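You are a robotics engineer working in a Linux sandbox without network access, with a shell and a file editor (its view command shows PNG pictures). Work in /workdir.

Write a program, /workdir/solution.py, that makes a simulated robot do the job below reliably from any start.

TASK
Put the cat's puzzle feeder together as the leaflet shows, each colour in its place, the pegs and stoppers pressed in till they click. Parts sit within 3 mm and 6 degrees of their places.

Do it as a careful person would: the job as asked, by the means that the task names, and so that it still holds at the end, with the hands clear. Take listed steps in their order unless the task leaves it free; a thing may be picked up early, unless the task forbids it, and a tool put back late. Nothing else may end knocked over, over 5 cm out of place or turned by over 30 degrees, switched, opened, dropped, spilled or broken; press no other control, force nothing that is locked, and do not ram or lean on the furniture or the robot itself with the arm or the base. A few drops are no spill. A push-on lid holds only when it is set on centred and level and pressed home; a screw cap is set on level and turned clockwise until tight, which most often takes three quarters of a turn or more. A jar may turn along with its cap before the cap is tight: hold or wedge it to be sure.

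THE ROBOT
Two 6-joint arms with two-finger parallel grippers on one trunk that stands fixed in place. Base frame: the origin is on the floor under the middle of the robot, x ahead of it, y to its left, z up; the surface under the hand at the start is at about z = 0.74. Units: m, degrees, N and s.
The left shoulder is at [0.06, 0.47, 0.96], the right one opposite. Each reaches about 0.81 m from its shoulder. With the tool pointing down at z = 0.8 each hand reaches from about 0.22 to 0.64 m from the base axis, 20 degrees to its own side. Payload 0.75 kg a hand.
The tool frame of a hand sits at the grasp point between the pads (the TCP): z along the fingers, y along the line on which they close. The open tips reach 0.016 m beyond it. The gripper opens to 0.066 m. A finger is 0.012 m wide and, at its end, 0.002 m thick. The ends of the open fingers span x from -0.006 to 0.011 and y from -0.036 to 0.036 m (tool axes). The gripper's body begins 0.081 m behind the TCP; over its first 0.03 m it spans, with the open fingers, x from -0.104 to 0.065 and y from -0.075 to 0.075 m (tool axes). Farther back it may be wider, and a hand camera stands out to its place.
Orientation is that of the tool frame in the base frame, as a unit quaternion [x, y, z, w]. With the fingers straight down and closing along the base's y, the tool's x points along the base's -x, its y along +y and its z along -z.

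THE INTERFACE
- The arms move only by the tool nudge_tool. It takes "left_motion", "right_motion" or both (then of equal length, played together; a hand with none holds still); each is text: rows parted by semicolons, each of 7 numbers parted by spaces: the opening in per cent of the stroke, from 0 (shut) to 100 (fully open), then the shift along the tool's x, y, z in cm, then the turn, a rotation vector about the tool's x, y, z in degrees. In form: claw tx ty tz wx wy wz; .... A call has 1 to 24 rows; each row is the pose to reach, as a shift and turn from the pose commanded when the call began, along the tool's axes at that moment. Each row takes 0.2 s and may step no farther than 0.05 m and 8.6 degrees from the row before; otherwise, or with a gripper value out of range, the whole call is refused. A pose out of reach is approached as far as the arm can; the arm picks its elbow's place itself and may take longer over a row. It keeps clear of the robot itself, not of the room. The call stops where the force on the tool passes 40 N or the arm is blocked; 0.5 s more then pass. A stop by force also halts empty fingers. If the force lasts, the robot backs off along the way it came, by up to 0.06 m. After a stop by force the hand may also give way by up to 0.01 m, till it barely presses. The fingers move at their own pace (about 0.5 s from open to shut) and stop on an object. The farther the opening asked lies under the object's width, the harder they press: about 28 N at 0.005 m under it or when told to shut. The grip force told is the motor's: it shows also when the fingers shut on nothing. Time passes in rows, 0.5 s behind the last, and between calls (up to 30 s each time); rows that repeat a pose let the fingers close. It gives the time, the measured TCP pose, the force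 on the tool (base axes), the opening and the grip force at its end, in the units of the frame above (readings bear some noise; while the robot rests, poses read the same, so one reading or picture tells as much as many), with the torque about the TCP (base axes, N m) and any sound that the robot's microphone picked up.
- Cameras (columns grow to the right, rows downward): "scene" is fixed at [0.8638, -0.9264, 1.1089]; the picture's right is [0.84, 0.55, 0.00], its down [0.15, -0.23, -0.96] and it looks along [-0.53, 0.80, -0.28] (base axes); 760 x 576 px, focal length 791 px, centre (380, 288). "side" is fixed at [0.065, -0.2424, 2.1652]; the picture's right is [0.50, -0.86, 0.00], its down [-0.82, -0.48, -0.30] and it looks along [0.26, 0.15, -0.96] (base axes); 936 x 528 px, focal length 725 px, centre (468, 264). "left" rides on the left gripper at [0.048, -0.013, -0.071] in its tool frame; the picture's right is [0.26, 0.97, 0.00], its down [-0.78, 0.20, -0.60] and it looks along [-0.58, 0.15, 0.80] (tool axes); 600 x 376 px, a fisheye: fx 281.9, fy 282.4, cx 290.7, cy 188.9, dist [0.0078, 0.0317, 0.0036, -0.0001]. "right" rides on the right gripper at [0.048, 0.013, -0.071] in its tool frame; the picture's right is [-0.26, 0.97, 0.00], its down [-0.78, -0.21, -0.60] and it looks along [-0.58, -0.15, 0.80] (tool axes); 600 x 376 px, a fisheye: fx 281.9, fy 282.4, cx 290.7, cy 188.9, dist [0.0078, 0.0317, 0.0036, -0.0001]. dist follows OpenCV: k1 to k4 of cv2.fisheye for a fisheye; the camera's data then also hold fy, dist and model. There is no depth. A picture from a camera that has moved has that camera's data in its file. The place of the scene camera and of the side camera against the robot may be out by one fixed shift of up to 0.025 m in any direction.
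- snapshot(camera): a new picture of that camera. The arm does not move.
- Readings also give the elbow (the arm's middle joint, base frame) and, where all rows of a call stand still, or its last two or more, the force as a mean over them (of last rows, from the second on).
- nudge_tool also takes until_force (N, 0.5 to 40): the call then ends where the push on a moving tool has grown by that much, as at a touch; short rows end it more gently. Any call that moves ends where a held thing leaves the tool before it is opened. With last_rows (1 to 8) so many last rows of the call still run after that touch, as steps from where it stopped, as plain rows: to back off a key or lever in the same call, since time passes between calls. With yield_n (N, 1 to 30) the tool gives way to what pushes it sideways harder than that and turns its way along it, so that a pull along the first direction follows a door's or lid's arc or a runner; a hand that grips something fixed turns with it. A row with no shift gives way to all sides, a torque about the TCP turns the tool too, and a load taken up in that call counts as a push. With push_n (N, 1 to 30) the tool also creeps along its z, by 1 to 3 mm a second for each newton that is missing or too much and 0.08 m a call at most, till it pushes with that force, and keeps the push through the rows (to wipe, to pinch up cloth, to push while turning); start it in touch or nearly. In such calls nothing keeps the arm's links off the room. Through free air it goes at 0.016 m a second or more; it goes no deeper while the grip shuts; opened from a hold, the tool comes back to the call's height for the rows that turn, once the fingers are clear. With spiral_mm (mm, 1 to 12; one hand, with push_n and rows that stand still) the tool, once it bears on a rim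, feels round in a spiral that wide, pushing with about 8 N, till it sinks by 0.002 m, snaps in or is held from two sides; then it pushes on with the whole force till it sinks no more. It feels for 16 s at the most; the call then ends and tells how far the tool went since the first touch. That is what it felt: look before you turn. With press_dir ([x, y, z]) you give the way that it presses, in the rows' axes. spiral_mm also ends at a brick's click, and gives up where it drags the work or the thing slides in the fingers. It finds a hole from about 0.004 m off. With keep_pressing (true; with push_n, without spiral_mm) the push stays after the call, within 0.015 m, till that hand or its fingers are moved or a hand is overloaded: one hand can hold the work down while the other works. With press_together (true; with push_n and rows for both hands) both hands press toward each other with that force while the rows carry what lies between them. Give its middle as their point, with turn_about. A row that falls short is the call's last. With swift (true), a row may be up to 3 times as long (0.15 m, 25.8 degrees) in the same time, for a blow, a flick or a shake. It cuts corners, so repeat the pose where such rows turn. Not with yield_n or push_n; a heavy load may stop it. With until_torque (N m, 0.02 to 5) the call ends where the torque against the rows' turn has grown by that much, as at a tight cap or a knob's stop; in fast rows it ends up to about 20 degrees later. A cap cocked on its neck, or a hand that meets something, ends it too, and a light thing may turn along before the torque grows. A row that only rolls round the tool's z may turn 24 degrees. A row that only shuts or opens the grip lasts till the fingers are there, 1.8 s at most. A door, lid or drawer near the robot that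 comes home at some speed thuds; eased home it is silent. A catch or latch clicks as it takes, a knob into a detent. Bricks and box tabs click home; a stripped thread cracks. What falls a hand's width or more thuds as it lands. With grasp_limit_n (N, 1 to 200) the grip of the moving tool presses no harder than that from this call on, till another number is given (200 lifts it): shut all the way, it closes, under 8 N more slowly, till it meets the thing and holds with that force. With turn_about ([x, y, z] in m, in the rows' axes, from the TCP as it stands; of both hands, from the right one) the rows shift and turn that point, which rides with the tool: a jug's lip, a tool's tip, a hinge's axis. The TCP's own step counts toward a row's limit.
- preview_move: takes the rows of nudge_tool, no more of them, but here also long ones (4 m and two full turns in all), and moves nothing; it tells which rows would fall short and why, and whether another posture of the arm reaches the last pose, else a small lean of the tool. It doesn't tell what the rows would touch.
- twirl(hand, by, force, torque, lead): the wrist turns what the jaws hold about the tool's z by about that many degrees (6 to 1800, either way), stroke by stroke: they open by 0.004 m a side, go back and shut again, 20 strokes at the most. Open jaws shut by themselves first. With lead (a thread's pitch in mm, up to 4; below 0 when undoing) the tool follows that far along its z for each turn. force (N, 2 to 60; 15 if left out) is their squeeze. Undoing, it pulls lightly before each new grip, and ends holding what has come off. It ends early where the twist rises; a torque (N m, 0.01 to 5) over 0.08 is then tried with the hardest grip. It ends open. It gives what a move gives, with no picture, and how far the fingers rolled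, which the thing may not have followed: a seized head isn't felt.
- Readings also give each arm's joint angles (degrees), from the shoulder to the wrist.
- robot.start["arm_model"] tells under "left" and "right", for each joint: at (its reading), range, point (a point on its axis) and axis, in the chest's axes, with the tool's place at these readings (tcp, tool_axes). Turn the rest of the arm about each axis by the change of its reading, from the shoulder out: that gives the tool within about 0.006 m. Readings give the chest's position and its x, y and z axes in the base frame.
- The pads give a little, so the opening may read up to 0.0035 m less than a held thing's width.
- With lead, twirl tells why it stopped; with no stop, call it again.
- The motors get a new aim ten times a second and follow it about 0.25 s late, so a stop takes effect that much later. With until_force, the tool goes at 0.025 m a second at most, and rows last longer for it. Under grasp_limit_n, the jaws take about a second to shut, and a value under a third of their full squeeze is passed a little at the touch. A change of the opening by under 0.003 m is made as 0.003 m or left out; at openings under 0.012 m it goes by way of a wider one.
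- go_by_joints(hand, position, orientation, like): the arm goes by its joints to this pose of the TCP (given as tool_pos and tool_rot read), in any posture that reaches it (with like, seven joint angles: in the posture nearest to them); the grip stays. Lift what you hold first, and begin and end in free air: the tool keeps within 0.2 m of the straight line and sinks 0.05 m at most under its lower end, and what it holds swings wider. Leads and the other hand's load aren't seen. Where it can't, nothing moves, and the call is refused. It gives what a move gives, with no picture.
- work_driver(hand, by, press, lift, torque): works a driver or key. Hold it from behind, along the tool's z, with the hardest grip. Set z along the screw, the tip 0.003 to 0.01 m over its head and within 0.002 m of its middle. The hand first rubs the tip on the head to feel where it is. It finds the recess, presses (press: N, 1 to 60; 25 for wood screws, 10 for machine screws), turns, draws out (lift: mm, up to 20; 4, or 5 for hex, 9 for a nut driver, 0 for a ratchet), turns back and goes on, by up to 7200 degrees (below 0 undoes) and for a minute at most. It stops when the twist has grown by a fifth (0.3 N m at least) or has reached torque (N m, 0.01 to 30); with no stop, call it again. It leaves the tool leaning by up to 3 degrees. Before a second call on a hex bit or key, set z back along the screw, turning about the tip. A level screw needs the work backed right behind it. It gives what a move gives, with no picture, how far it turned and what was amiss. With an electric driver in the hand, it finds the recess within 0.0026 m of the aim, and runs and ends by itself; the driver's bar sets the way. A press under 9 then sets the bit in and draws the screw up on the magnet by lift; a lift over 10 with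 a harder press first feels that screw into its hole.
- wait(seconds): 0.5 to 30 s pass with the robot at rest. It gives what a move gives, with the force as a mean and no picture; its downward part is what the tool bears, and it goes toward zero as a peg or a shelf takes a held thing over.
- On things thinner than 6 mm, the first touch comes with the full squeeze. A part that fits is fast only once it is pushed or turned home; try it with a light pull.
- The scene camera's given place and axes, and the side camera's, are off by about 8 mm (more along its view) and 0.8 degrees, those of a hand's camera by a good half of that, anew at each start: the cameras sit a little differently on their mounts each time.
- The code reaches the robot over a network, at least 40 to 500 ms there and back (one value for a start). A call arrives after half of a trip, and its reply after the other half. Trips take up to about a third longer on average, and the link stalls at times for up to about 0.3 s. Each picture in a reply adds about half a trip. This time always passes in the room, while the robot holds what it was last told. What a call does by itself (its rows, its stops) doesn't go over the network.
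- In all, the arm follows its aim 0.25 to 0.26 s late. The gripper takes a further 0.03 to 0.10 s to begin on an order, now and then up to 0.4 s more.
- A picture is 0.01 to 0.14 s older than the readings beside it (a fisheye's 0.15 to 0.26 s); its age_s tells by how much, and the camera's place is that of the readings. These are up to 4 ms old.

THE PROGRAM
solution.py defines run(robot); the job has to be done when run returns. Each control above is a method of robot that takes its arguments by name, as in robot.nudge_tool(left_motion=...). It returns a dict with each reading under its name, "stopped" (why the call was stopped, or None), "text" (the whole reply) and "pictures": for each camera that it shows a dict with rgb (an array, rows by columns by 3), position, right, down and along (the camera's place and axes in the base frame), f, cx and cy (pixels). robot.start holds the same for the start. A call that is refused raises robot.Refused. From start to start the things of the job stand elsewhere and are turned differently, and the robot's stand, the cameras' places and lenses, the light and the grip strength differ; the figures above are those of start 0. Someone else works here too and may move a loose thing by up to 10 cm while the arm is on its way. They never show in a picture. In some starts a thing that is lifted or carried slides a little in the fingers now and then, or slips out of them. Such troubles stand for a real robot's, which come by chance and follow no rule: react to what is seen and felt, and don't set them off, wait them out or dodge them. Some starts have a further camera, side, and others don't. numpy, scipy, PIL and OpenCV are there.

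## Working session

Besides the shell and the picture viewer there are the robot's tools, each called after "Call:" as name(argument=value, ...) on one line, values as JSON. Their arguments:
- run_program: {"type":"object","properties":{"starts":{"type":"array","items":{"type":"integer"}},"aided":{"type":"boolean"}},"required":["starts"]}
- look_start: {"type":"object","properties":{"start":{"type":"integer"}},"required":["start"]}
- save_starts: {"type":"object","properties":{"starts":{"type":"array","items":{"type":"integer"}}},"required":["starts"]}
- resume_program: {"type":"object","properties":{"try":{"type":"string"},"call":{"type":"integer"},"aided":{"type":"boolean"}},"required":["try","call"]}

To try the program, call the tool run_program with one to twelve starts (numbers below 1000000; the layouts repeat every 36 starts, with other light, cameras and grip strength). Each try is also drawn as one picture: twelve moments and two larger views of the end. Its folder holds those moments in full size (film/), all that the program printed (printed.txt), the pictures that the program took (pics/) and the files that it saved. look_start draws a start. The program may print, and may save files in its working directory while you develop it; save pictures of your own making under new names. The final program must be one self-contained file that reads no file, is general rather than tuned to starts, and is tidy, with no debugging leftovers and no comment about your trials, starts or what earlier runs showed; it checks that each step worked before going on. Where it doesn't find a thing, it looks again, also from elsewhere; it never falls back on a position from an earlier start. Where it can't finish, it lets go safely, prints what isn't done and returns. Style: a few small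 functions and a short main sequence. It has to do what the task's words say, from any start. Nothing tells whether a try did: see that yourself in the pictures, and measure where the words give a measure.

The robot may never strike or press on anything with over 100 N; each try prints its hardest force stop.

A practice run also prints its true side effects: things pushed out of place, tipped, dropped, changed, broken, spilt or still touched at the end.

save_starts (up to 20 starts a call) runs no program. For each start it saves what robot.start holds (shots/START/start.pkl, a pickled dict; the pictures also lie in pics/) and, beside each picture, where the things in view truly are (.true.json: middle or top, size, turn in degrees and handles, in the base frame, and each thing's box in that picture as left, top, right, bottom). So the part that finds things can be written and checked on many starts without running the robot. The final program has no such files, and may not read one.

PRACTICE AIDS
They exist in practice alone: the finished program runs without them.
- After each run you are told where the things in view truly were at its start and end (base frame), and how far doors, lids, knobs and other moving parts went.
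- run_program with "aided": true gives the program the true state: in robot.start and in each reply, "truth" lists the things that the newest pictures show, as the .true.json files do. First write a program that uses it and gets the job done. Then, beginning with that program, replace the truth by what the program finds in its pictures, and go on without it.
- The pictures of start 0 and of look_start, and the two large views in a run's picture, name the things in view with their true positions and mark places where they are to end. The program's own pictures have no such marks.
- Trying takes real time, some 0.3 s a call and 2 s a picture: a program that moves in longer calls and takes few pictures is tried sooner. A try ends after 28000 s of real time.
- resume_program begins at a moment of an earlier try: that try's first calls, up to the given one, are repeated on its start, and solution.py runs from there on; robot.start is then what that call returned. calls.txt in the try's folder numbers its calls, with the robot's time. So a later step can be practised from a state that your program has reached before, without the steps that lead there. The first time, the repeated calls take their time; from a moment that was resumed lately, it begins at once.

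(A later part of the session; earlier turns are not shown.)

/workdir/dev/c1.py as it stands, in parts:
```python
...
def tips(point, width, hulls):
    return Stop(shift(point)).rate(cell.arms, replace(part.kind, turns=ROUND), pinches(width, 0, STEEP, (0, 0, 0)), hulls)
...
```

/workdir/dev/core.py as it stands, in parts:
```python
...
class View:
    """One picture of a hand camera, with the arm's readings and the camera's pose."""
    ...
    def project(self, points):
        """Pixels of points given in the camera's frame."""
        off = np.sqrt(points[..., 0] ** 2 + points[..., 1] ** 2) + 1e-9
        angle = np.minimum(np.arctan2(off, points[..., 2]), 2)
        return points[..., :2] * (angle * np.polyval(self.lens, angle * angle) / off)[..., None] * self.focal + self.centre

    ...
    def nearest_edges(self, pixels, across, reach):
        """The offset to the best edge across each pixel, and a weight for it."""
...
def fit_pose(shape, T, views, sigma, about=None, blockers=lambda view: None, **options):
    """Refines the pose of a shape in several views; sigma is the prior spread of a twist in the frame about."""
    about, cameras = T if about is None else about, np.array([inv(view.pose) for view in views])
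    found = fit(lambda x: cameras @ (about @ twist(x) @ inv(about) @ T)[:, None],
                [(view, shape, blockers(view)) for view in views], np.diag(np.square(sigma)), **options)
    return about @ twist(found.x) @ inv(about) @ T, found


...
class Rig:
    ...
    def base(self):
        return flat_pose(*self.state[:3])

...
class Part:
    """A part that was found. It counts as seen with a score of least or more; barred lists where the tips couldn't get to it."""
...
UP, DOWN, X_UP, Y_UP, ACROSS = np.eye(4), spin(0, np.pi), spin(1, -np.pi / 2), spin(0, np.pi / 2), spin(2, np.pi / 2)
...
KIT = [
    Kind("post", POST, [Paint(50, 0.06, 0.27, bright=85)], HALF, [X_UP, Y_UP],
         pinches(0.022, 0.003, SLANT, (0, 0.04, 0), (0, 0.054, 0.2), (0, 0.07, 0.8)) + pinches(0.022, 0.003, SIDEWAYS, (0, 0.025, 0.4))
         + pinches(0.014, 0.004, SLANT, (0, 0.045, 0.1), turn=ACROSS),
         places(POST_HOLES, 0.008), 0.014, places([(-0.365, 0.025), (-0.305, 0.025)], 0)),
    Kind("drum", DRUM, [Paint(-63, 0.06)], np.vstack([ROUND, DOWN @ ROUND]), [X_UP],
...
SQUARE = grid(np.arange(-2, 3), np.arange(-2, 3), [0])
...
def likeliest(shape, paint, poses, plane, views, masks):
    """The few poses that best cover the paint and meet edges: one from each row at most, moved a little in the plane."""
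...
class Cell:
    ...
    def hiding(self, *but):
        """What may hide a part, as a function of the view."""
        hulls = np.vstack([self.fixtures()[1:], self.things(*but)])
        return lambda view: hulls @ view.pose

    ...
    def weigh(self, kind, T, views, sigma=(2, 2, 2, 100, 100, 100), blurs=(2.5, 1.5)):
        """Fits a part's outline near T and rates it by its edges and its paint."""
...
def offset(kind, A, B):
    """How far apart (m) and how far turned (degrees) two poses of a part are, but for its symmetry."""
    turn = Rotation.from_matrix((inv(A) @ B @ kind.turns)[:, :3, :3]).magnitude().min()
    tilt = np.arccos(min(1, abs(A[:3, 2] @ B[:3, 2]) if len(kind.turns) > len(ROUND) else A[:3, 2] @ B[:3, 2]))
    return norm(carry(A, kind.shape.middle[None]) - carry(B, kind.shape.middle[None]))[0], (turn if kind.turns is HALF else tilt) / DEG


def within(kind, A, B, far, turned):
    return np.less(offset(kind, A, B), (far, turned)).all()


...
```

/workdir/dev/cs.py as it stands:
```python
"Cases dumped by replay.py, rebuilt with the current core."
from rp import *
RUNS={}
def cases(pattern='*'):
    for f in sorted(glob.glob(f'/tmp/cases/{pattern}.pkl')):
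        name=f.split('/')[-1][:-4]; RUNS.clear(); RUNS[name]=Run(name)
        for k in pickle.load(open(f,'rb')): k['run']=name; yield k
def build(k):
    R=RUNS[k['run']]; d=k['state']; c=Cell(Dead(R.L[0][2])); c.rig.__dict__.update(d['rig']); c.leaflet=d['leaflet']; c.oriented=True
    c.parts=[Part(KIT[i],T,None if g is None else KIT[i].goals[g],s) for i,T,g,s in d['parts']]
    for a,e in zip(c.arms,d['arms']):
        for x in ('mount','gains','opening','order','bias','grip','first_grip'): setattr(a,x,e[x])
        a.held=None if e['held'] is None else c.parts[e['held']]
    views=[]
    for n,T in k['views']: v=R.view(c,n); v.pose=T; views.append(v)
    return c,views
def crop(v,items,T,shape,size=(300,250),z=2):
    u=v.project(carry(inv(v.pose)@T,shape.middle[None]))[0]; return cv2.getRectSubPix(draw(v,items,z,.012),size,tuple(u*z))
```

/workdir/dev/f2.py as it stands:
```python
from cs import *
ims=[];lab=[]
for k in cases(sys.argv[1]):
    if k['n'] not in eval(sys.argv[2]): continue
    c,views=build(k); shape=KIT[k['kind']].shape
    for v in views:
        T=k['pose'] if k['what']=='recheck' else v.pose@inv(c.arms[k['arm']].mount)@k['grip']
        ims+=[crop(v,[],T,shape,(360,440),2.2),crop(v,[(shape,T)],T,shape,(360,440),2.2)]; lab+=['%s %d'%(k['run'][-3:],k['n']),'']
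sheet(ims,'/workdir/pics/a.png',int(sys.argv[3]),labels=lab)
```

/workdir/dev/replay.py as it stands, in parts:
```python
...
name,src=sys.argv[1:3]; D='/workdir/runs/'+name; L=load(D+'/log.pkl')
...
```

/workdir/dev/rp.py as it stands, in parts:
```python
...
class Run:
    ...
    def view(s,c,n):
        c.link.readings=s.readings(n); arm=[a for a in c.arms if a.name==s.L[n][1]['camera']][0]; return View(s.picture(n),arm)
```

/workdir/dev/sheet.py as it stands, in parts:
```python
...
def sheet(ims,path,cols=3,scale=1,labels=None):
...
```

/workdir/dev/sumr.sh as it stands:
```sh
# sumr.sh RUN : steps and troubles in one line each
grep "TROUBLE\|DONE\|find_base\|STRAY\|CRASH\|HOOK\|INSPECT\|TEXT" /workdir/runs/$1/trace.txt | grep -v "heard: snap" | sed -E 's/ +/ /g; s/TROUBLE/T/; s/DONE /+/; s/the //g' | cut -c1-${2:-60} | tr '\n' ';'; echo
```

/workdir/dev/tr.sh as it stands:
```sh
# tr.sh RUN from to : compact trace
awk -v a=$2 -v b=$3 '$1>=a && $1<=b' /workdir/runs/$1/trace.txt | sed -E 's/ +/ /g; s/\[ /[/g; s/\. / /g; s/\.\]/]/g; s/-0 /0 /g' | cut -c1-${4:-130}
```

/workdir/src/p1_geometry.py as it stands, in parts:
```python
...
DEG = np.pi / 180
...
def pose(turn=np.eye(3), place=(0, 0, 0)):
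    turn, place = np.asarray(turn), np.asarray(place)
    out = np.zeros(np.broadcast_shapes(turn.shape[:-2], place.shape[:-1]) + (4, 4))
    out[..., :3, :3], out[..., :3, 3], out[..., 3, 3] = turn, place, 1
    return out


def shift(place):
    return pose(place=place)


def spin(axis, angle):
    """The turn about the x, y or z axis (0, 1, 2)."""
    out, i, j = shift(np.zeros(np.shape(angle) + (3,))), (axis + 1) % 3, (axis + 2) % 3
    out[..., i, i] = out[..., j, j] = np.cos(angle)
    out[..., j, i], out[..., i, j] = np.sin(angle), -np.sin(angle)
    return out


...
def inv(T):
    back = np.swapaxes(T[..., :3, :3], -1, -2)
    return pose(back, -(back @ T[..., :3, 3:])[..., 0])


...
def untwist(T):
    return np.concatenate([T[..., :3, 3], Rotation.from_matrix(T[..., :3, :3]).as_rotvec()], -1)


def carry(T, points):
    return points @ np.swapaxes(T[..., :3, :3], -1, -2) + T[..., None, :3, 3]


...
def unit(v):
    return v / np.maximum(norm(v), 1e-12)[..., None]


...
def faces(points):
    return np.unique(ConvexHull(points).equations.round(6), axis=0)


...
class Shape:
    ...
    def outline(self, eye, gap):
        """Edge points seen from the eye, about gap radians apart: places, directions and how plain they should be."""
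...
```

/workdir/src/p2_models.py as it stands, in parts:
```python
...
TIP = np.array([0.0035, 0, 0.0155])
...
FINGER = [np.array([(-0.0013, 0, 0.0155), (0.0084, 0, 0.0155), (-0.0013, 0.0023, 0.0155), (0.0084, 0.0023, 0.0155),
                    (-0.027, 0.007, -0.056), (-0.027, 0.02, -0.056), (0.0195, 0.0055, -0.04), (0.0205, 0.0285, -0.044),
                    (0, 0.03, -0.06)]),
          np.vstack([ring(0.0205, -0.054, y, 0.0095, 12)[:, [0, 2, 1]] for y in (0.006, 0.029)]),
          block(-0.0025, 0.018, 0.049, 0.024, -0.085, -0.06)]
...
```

```bash
cd /workdir/dev; export OMP_NUM_THREADS=1 OPENBLAS_NUM_THREADS=1; cat /tmp/replay.log; cat > f3.py <<'EOF'
from cs import *
for k in cases(sys.argv[1]):
    if k['what']!='recheck' or k['by'] not in ('put','inspect') or k['kind'] not in eval(sys.argv[2]): continue
    c,views=build(k); kind=KIT[k['kind']]; p=c.parts.pop(k['part'])
    G=[c.rig.base@g for g in kind.goals if within(kind,c.rig.base@g,p.pose,.004,8)]
    if not G: continue
    a=c.weigh(kind,p.pose,views,(2,2,1,50,50,70),(3.5,2.5,1.5)); s=c.weigh(kind,G[0],views,(.7,.7,.3,10,10,10),())
    b=c.weigh(kind,shift(kind.entry/2*Z)@p.pose,views,(1.5,1.5,4,120,120,20),(5,3.5,2.5,1.5))
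    f=lambda x:'%.2f [%.1f %.0f dz %.1f]'%(x.score,*(np.array(offset(kind,G[0],x.pose))*[1e3,1]),1e3*(x.centre-Part(kind,G[0]).centre)[2])
    print(k['run'][-3:],k['n'],kind.name[:6],k['by'][:3],len(views),'seat',f(s),'near',f(a),'wide',f(b),'<<<'*int(b.score>max(a.score,s.score)+.05))
EOF
python f3.py '*418' 'range(10)'
```

```text
Stopped: no drum was found. Not done: drum, stopper, tall peg, short peg, fence, well, red cover, yellow cover, blue cover
023_start411 done 1552 1553 62 cpu 120
023_start397 end 1487 1488 140 cpu 216
418 75 post put 1 seat 0.88 [0.2 1 dz 0.1] near 0.87 [0.2 1 dz 0.1] wide 0.87 [0.2 1 dz 0.2] 
418 123 post put 1 seat 0.63 [0.4 1 dz -0.2] near 0.64 [0.6 1 dz -0.6] wide 0.62 [0.6 1 dz -0.6] 
418 149 drum put 1 seat 0.82 [1.4 1 dz 0.9] near 0.81 [1.8 0 dz 1.3] wide 0.81 [1.9 0 dz 1.5] 
418 556 fence put 1 seat 0.57 [0.3 0 dz -0.0] near 0.57 [0.4 2 dz -0.4] wide 0.61 [2.3 5 dz -1.7] 
418 599 fence put 1 seat 0.61 [0.6 0 dz 0.1] near 0.63 [1.7 2 dz 0.1] wide 0.72 [5.8 13 dz 5.8] <<<
418 626 fence put 1 seat 0.83 [0.6 0 dz -0.1] near 0.84 [1.0 1 dz -0.8] wide 0.85 [1.1 1 dz -1.0] 
418 652 well put 1 seat 0.87 [1.0 0 dz 0.3] near 0.86 [1.4 2 dz 0.8] wide 0.86 [1.5 3 dz 1.0] 
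418 699 well put 1 seat 0.88 [0.9 0 dz 0.3] near 0.89 [1.0 0 dz 0.5] wide 0.89 [1.0 0 dz 0.6] 
418 746 well put 1 seat 0.85 [0.5 0 dz 0.1] near 0.84 [0.6 1 dz 0.4] wide 0.84 [0.6 1 dz 0.6] 
418 791 red co put 1 seat 0.84 [0.9 0 dz -0.4] near 0.83 [1.1 1 dz -0.7] wide 0.82 [2.2 6 dz -2.1] 
418 816 yellow put 1 seat 0.83 [0.8 0 dz -0.2] near 0.89 [1.0 0 dz -0.5] wide 0.88 [1.0 0 dz -0.6] 
418 866 blue c put 1 seat 0.88 [1.3 0 dz 0.0] near 0.87 [1.3 0 dz 0.1] wide 0.89 [1.3 0 dz 0.1] 
418 868 fence ins 1 seat 0.71 [0.2 0 dz -0.1] near 0.75 [0.4 2 dz -0.3] wide 0.75 [0.6 3 dz -0.0] 
418 868 fence ins 1 seat 0.22 [0.4 0 dz -0.0] near 0.70 [4.2 11 dz 0.5] wide 0.71 [4.3 13 dz 4.3] 
418 874 fence ins 2 seat 0.54 [1.6 1 dz 0.3] near 0.64 [3.4 9 dz 3.3] wide 0.80 [6.3 13 dz 6.2] <<<
418 874 fence ins 1 seat 0.74 [0.8 0 dz 0.0] near 0.77 [0.8 2 dz -0.2] wide 0.64 [4.4 13 dz 3.9] 
418 877 red co ins 1 seat 0.81 [0.8 0 dz -0.2] near 0.84 [1.0 1 dz -0.6] wide 0.84 [1.2 1 dz -1.0] 
418 877 yellow ins 1 seat 0.86 [0.8 0 dz 0.2] near 0.86 [1.1 1 dz 0.6] wide 0.84 [1.3 1 dz 0.8] 
418 877 blue c ins 1 seat 0.87 [0.8 0 dz 0.0] near 0.87 [0.9 1 dz 0.2] wide 0.87 [1.0 1 dz 0.4] 
```

```bash
cd /workdir/dev; export OMP_NUM_THREADS=1 OPENBLAS_NUM_THREADS=1; sh tr.sh 023_start397 320 350 150 | grep -v " at \["; sh tr.sh 023_start397 620 670 150| grep -v " at \["; sh sumr.sh 023_start397 40 | cut -c1-1500; grep -h " grip " ../runs/02[0-3]*/trace.txt | sed -E 's/.*grip ([0-9]+)\/([0-9]+).*slid ([-0-9.]+).*/\1 \2 \3/' | awk '{s=$1/($2+5); m=s+($3>0?$3:0); h[int(m*10)]++} END{for(i=0;i<10;i++) printf "%d:%d ",i,h[i]; print ""}'
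```

```text
 320 let_go w13.0
 322 DONE stopper 163
 322 ===== tall peg [89 24 22]
 322 plan tall peg [213.7 154.1 6.1] up [0.9 0 0.5] right w18 o34 lean 33 c0.0 doubt 0.0 (False,)
 324 recheck 0.78 [1.2 5.4]
 329 closed w16.6 miss [0.1 -0.3 0.8 0.1 0.3 -0.2]
 331 grip 22/57 w16.6 [0.4 0 0.2 0.2 -0.1 0.1] slid 0.05 reg 145/151
 331 place GOAL [-85.8 -33.8 22 ] cost 0.4 rest 0.0 lean -30 q [64 55 53 -28 51 -124]
 334 grip 18/57 w16.6 [0.2 0 0.5 0 -0.4 0 ] slid 0.15 reg 418/434
 337 grip 23/56 w16.6 [0 0 0.1 0.1 0 0 ] slid 0.09 reg 362/363
 350 grip 21/56 w16.6 [0.1 0 0 0 -0.1 0 ] slid 0.07 reg 353/355
 621 DONE short peg 52
 621 ===== short peg [133 24 22]
 621 plan short peg [417.8 70.6 8.7] up [1 0 0] right w10 o26 lean 2 c0.8 > left w18 o34 lean -30 c0.0 doubt 0.0 (False,)
 623 recheck 0.79 [0.6 1.5]
 628 closed w8.6 miss [-0.2 0 0 -0.1 0 0 ]
 630 grip 23/34 w8.6 [0.2 0 0.2 0 0.2 -0.1] slid 0.07 reg 123/128
 632 grip 13/34 w8.6 [-0.1 0 -0.2 0 -0.2 0.2] slid 0.00 reg 88/102
 634 look [126 169] [126 176] base moved [-1 -0.1 -0.1]
 634 passed 9/44 [-0.8 -0.5 -0.1 0 0 0 ]
 639 closed w16.6 miss [-0.6 -0.4 -0.2 0.3 0.1 -0.1]
 639 let_go w8.6
 643 grip 3/53 w16.6 [0 0 0 0 0 -0] slid -0.02 reg 244/249
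 643 place GOAL [-129.1 -26.6 22 ] cost 0.2 rest 0.0 lean -10 q [40 44 72 10 67 70]
 645 grip 6/53 w16.6 [0 0 0 0 0 0] slid 0.01 reg 286/287
 648 grip 10/53 w16.6 [0.1 0 0 0 0 0 ] slid -0.02 reg 252/260
 655 grip 9/53 w16.6 [0 0 0 0 0 -0] slid 0.03 reg 247/258
 662 grip 15/53 w16.6 [0 0 0 0 0 -0] slid 0.36 reg 248/259
 669 grip 14/53 w16.6 [0 0 0 0 0 -0] slid 0.39 reg 252/261
 70 +post 26; 95 +post 25; 128 +drum 33; 159 +stopper 31; 243 TEXT right tool went since first to; 260 TEXT right tool went since first to; 277 TEXT right tool went since first to; 279 T stopper won't go in; 322 +stopper 163; 438 T tall peg won't go in; 490 +tall peg 168; 540 +tall peg 50; 569 +tall peg 29; 611 TEXT right tool went since first to; 621 +short peg 52; 674 TEXT left tool went since first tou; 729 TEXT left tool went since first tou; 737 T short peg won't go in; 778 +short peg 157; 820 +short peg 42; 832 T fence can't be passed on; 850 T fence isn't where it was; 909 TEXT left tool went since first tou; 916 +fence 96; 956 +fence 40;1047 T fingers missed fence;1127 T no fence was found;1205 T no fence was found;1283 T no fence was found;1367 T fence isn't where it was;1447 T no fence was found;
0:5 1:17 2:82 3:107 4:97 5:146 6:377 7:941 8:1248 9:191 
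```

```bash
cd /workdir/dev; export OMP_NUM_THREADS=1 OPENBLAS_NUM_THREADS=1; python f2.py '*397' '(324,331,623,630,632,643)' 6; grep "passed" ../runs/02[0-3]*/trace.txt | sed -E 's/.*start([0-9]+).*: *([0-9]+) +passed ([0-9]+\/[0-9]+).*/\1:\2=\3/' | tr '\n' ' '
```

```text
../runs/020_start306/trace.txt: 384    TEXT stopped in row 1 (left hand): the force on the tool passed its limit at 40 N (the readings are from after the stop); the commanded pose is now the measured one ../runs/020_start306/trace.txt: 386 TROUBLE stopped in row 1 (left hand): the force on the tool passed its limit at 40 N (the readings are from after the stop); the commanded pose is now the measured one 319:365=55/63 338:68=51/69 325:462=45/51 325:539=104/114 325:580=99/117 325:620=113/124 329:493=55/63 339:314=38/40 339:512=51/71 339:606=64/71 339:648=34/110 339:683=76/105 339:808=96/115 339:876=81/104 ../runs/021_start339/trace.txt: 913    TEXT stopped in row 4 (left hand): the force on the tool passed its limit at 40 N (the readings are from after the stop); the commanded pose is now the measured one ../runs/021_start339/trace.txt: 915 TROUBLE stopped in row 4 (left hand): the force on the tool passed its limit at 40 N (the readings are from after the stop); the commanded pose is now the measured one 344:316=28/52 344:434=48/51 344:565=55/62 348:212=32/64 352:266=26/39 352:540=65/75 359:275=58/59 359:431=81/119 359:470=98/112 362:221=18/50 ../runs/022_start362/trace.txt: 448    TEXT stopped in row 1 (right hand): the force on the tool passed its limit at 46 N (the readings are from after the stop); the commanded pose is now the measured one ../runs/022_start362/trace.txt: 450 TROUBLE stopped in row 1 (right hand): the force on the tool passed its limit at 46 N (the readings are from after the stop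); the commanded pose is now the measured one ../runs/022_start362/trace.txt: 459    TEXT stopped in row 1 (right hand): the force on the tool passed its limit at 46 N (the readings are from after the stop); the commanded pose is now the measured one ../runs/022_start362/trace.txt: 461 TROUBLE stopped in row 1 (right hand): the force on the tool passed its limit at 46 N (the readings are from after the stop); the commanded pose is now the measured one ../runs/022_start362/trace.txt: 470    TEXT stopped in row 1 (right hand): the force on the tool passed its limit at 46 N (the readings are from after the stop); the commanded pose is now the measured one ../runs/022_start362/trace.txt: 472 TROUBLE stopped in row 1 (right hand): the force on the tool passed its limit at 46 N (the readings are from after the stop); the commanded pose is now the measured one 368:418=54/65 375:483=62/73 375:573=62/72 375:615=98/123 375:655=106/119 375:697=110/121 390:396=71/75 397:634=9/44 397:792=57/63 ../runs/023_start397/trace.txt: 832 TROUBLE the fence can't be passed on 397:868=90/97 397:931=77/116 401:544=63/70 416:182=33/50 416:391=47/51 416:538=64/65 418:214=33/54 418:416=57/57 418:570=101/127 431:483=81/116 431:522=76/127 
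```

View /workdir/pics/a.png

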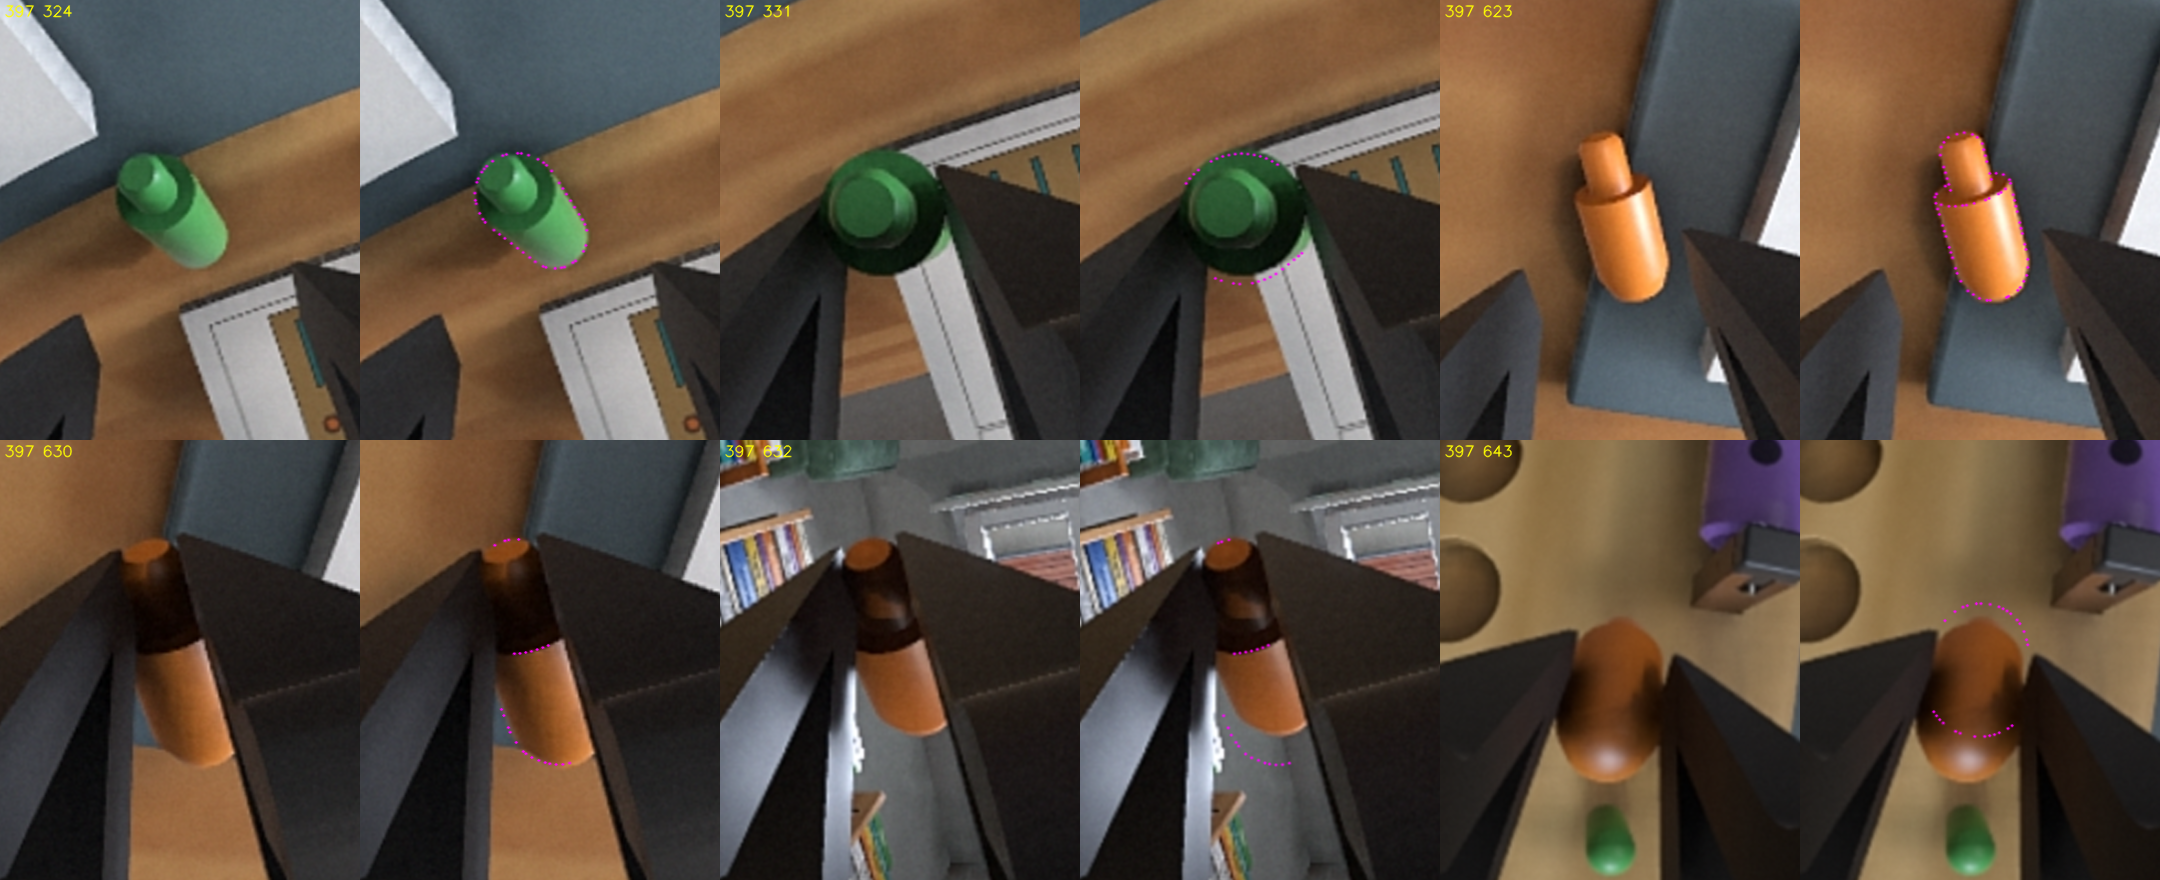

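```bash
cd /workdir/dev; export OMP_NUM_THREADS=1 OPENBLAS_NUM_THREADS=1; cat > f4.py <<'EOF'
from cs import *
def twin(shape,T): return T@shift(shape.middle)@DOWN@shift(-shape.middle)
def backing(shape,T,other,view,blockers):
    T,other=inv(view.pose)@T,inv(view.pose)@other
    p,a,_=view.outline(shape,T,.004,blockers)
    if not len(p): return 0
    u=view.project(carry(T,p)); own=KDTree(view.project(carry(other,shape.outline(inv(other)[:3,3],.004)[0]))).query(u)[0]>4
    across=unit(view.project(carry(T,p+1e-4*a))-u)[:,::-1]*[1,-1]
    return ((view.nearest_edges(u,across,3)[1]>.08)-.4)@own
out=[]
for k in cases(sys.argv[1]):
    if k['what']!='recheck' or k['kind'] not in eval(sys.argv[2]): continue
    c,views=build(k); kind=KIT[k['kind']]; shape=kind.shape; c.parts.pop(k['part']); T=k['pose']
    b=c.weigh(kind,twin(shape,T),views); W=b.pose; h=c.hiding()
    ev=sum(backing(shape,T,W,v,h(v))-backing(shape,W,T,v,h(v)) for v in views)
    out.append('%s:%d %s %.2f/%.2f ev %.0f'%(k['run'][-3:],k['n'],kind.name[:2],k['score'],b.score,ev))
    if ev<6 or b.score>k['score']-.05: print(out[-1])
print(len(out))
EOF
python f4.py '*' '(2,3,4)'; cat /tmp/replay.log
```

```text
397:180 st 0.61/0.61 ev 11
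397:184 st 0.62/0.56 ev 5
397:205 st 0.75/0.57 ev 6
397:294 st 0.74/0.58 ev 3
397:324 ta 0.78/0.84 ev -18
397:463 ta 0.86/0.68 ev -1
397:513 ta 0.76/0.58 ev 0
397:750 sh 0.54/0.58 ev 0
397:752 sh 0.72/0.51 ev -7
418:248 ta 0.74/0.67 ev -7
418:277 ta 0.21/0.19 ev -3
418:281 ta 0.18/0.25 ev 2
418:375 ta 0.70/0.56 ev -3
418:496 sh 0.46/0.38 ev -2
431:223 ta 0.66/0.58 ev -2
431:325 ta 0.62/0.61 ev -8
431:355 sh 0.64/0.44 ev 3
431:406 sh 0.75/0.53 ev -5
63
Stopped: no drum was found. Not done: drum, stopper, tall peg, short peg, fence, well, red cover, yellow cover, blue cover
023_start411 done 1552 1553 62 cpu 120
023_start397 end 1487 1488 140 cpu 216
023_start431 done 730 731 123 cpu 83
```

```bash
cd /workdir/dev; export OMP_NUM_THREADS=1 OPENBLAS_NUM_THREADS=1; cat > f5.py <<'EOF'
from cs import *
ims=[];lab=[]
for k in cases(sys.argv[1]):
    if k['what']!='hold' or k['kind'] not in eval(sys.argv[2]): continue
    c,(view,)=build(k); arm=c.arms[k['arm']]; kind=arm.held.kind; planes=faces(FINGER[0])@shift(-arm.width/2*Y)
    def measure(T,sigma,blurs=(2.5,1.5),trust=.1):
        T,found=fit_pose(kind.shape,T,[bare],np.array(sigma)*1e-3,tips,lambda _:fingers,blurs=blurs,gap=.008,trust=trust); return found.share,T
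    bare,tool,fingers=View(view.picture,arm,False),view.pose@inv(arm.mount),np.array([planes,planes*[1,-1,1,1]])@arm.mount
    bare.pose,tips,before,plane=view.pose,tool@shift(TIP),tool@k['grip'],SQUARE@tool[:3,[0,2,1]].T
    near,T0=measure(before,(.7,.3,.7,15,20,15))
    if near>.45: continue
    swings=shift(.002*plane)@(tips@spin(1,np.arange(-45,46,3)*DEG)@inv(tips)@before)[:,None]
    sunk=shift(np.outer([.004,.008,.012],tool[:3,[0,2]]@-tool[2,[0,2]]))@before
    far=[measure(T,(1.5,.3,1.5,15,50,15)) for T in (*sunk,*likeliest(kind.shape,kind.paints[0],swings,plane,[view],[view.clear]))]
    s,T=max(far,key=lambda o:o[0]); d=untwist(inv(tips)@T@inv(before)@tips)*np.repeat([1e3,57.3],3)
    print(k['run'][-3:],k['n'],kind.name,k['by'],'near %.2f far %.2f'%(near,s),d[[0,2,4]].round())
    if len(ims)<24 and (not lab or k['n']-int(lab[-1].split()[1])>12 or k['run'][-3:]!=lab[-1][:3]): ims.append(crop(view,[(kind.shape,T0,(0,255,255)),(kind.shape,T)],T,kind.shape,(300,300),2)); lab.append('%s %d %.2f %.2f'%(k['run'][-3:],k['n'],near,s))
sheet(ims,'/workdir/pics/a.png',6,labels=lab)
EOF
python f5.py '*' '(2,3,4,6,7,8,9)'
```

```text
397 169 stopper take near 0.01 far 0.43 [-4. -3. 27.]
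397 171 stopper lower near 0.08 far 0.48 [-2. -6. 24.]
397 194 stopper lower near 0.34 far 0.67 [0. 4. 1.]
397 214 stopper lower near 0.38 far 0.74 [-3.  3.  6.]
397 217 stopper enter near 0.36 far 0.84 [-3.  4.  6.]
397 224 stopper enter near 0.35 far 0.81 [-3.  3.  6.]
397 331 tall peg take near 0.44 far 0.84 [-0.  3. -0.]
397 334 tall peg lower near 0.40 far 0.87 [-1.  3. -0.]
397 337 tall peg enter near 0.42 far 0.87 [-1.  3. -0.]
397 350 tall peg enter near 0.34 far 0.85 [0. 2. 3.]
397 445 tall peg enter near 0.43 far 0.54 [1. 0. 3.]
397 632 short peg pass_on near 0.34 far 0.74 [-1.  2. 14.]
397 643 short peg pass_on near 0.05 far 0.69 [-7. -1. 15.]
397 645 short peg lower near 0.16 far 0.66 [-7. -1. 16.]
397 648 short peg enter near 0.28 far 0.70 [-7. -1. 16.]
397 655 short peg enter near 0.22 far 0.65 [-7. -0. 16.]
397 662 short peg enter near 0.28 far 0.69 [-7. -0. 16.]
397 669 short peg enter near 0.24 far 0.63 [-7. -1. 16.]
397 685 short peg enter near 0.25 far 0.59 [-7. -1. 25.]
397 698 short peg enter near 0.26 far 0.64 [-7. -2. 21.]
397 711 short peg enter near 0.33 far 0.54 [-8. -1. 26.]
397 724 short peg enter near 0.30 far 0.56 [-6. -3. 15.]
418 382 tall peg take near 0.07 far 0.68 [-1. -3.  1.]
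```

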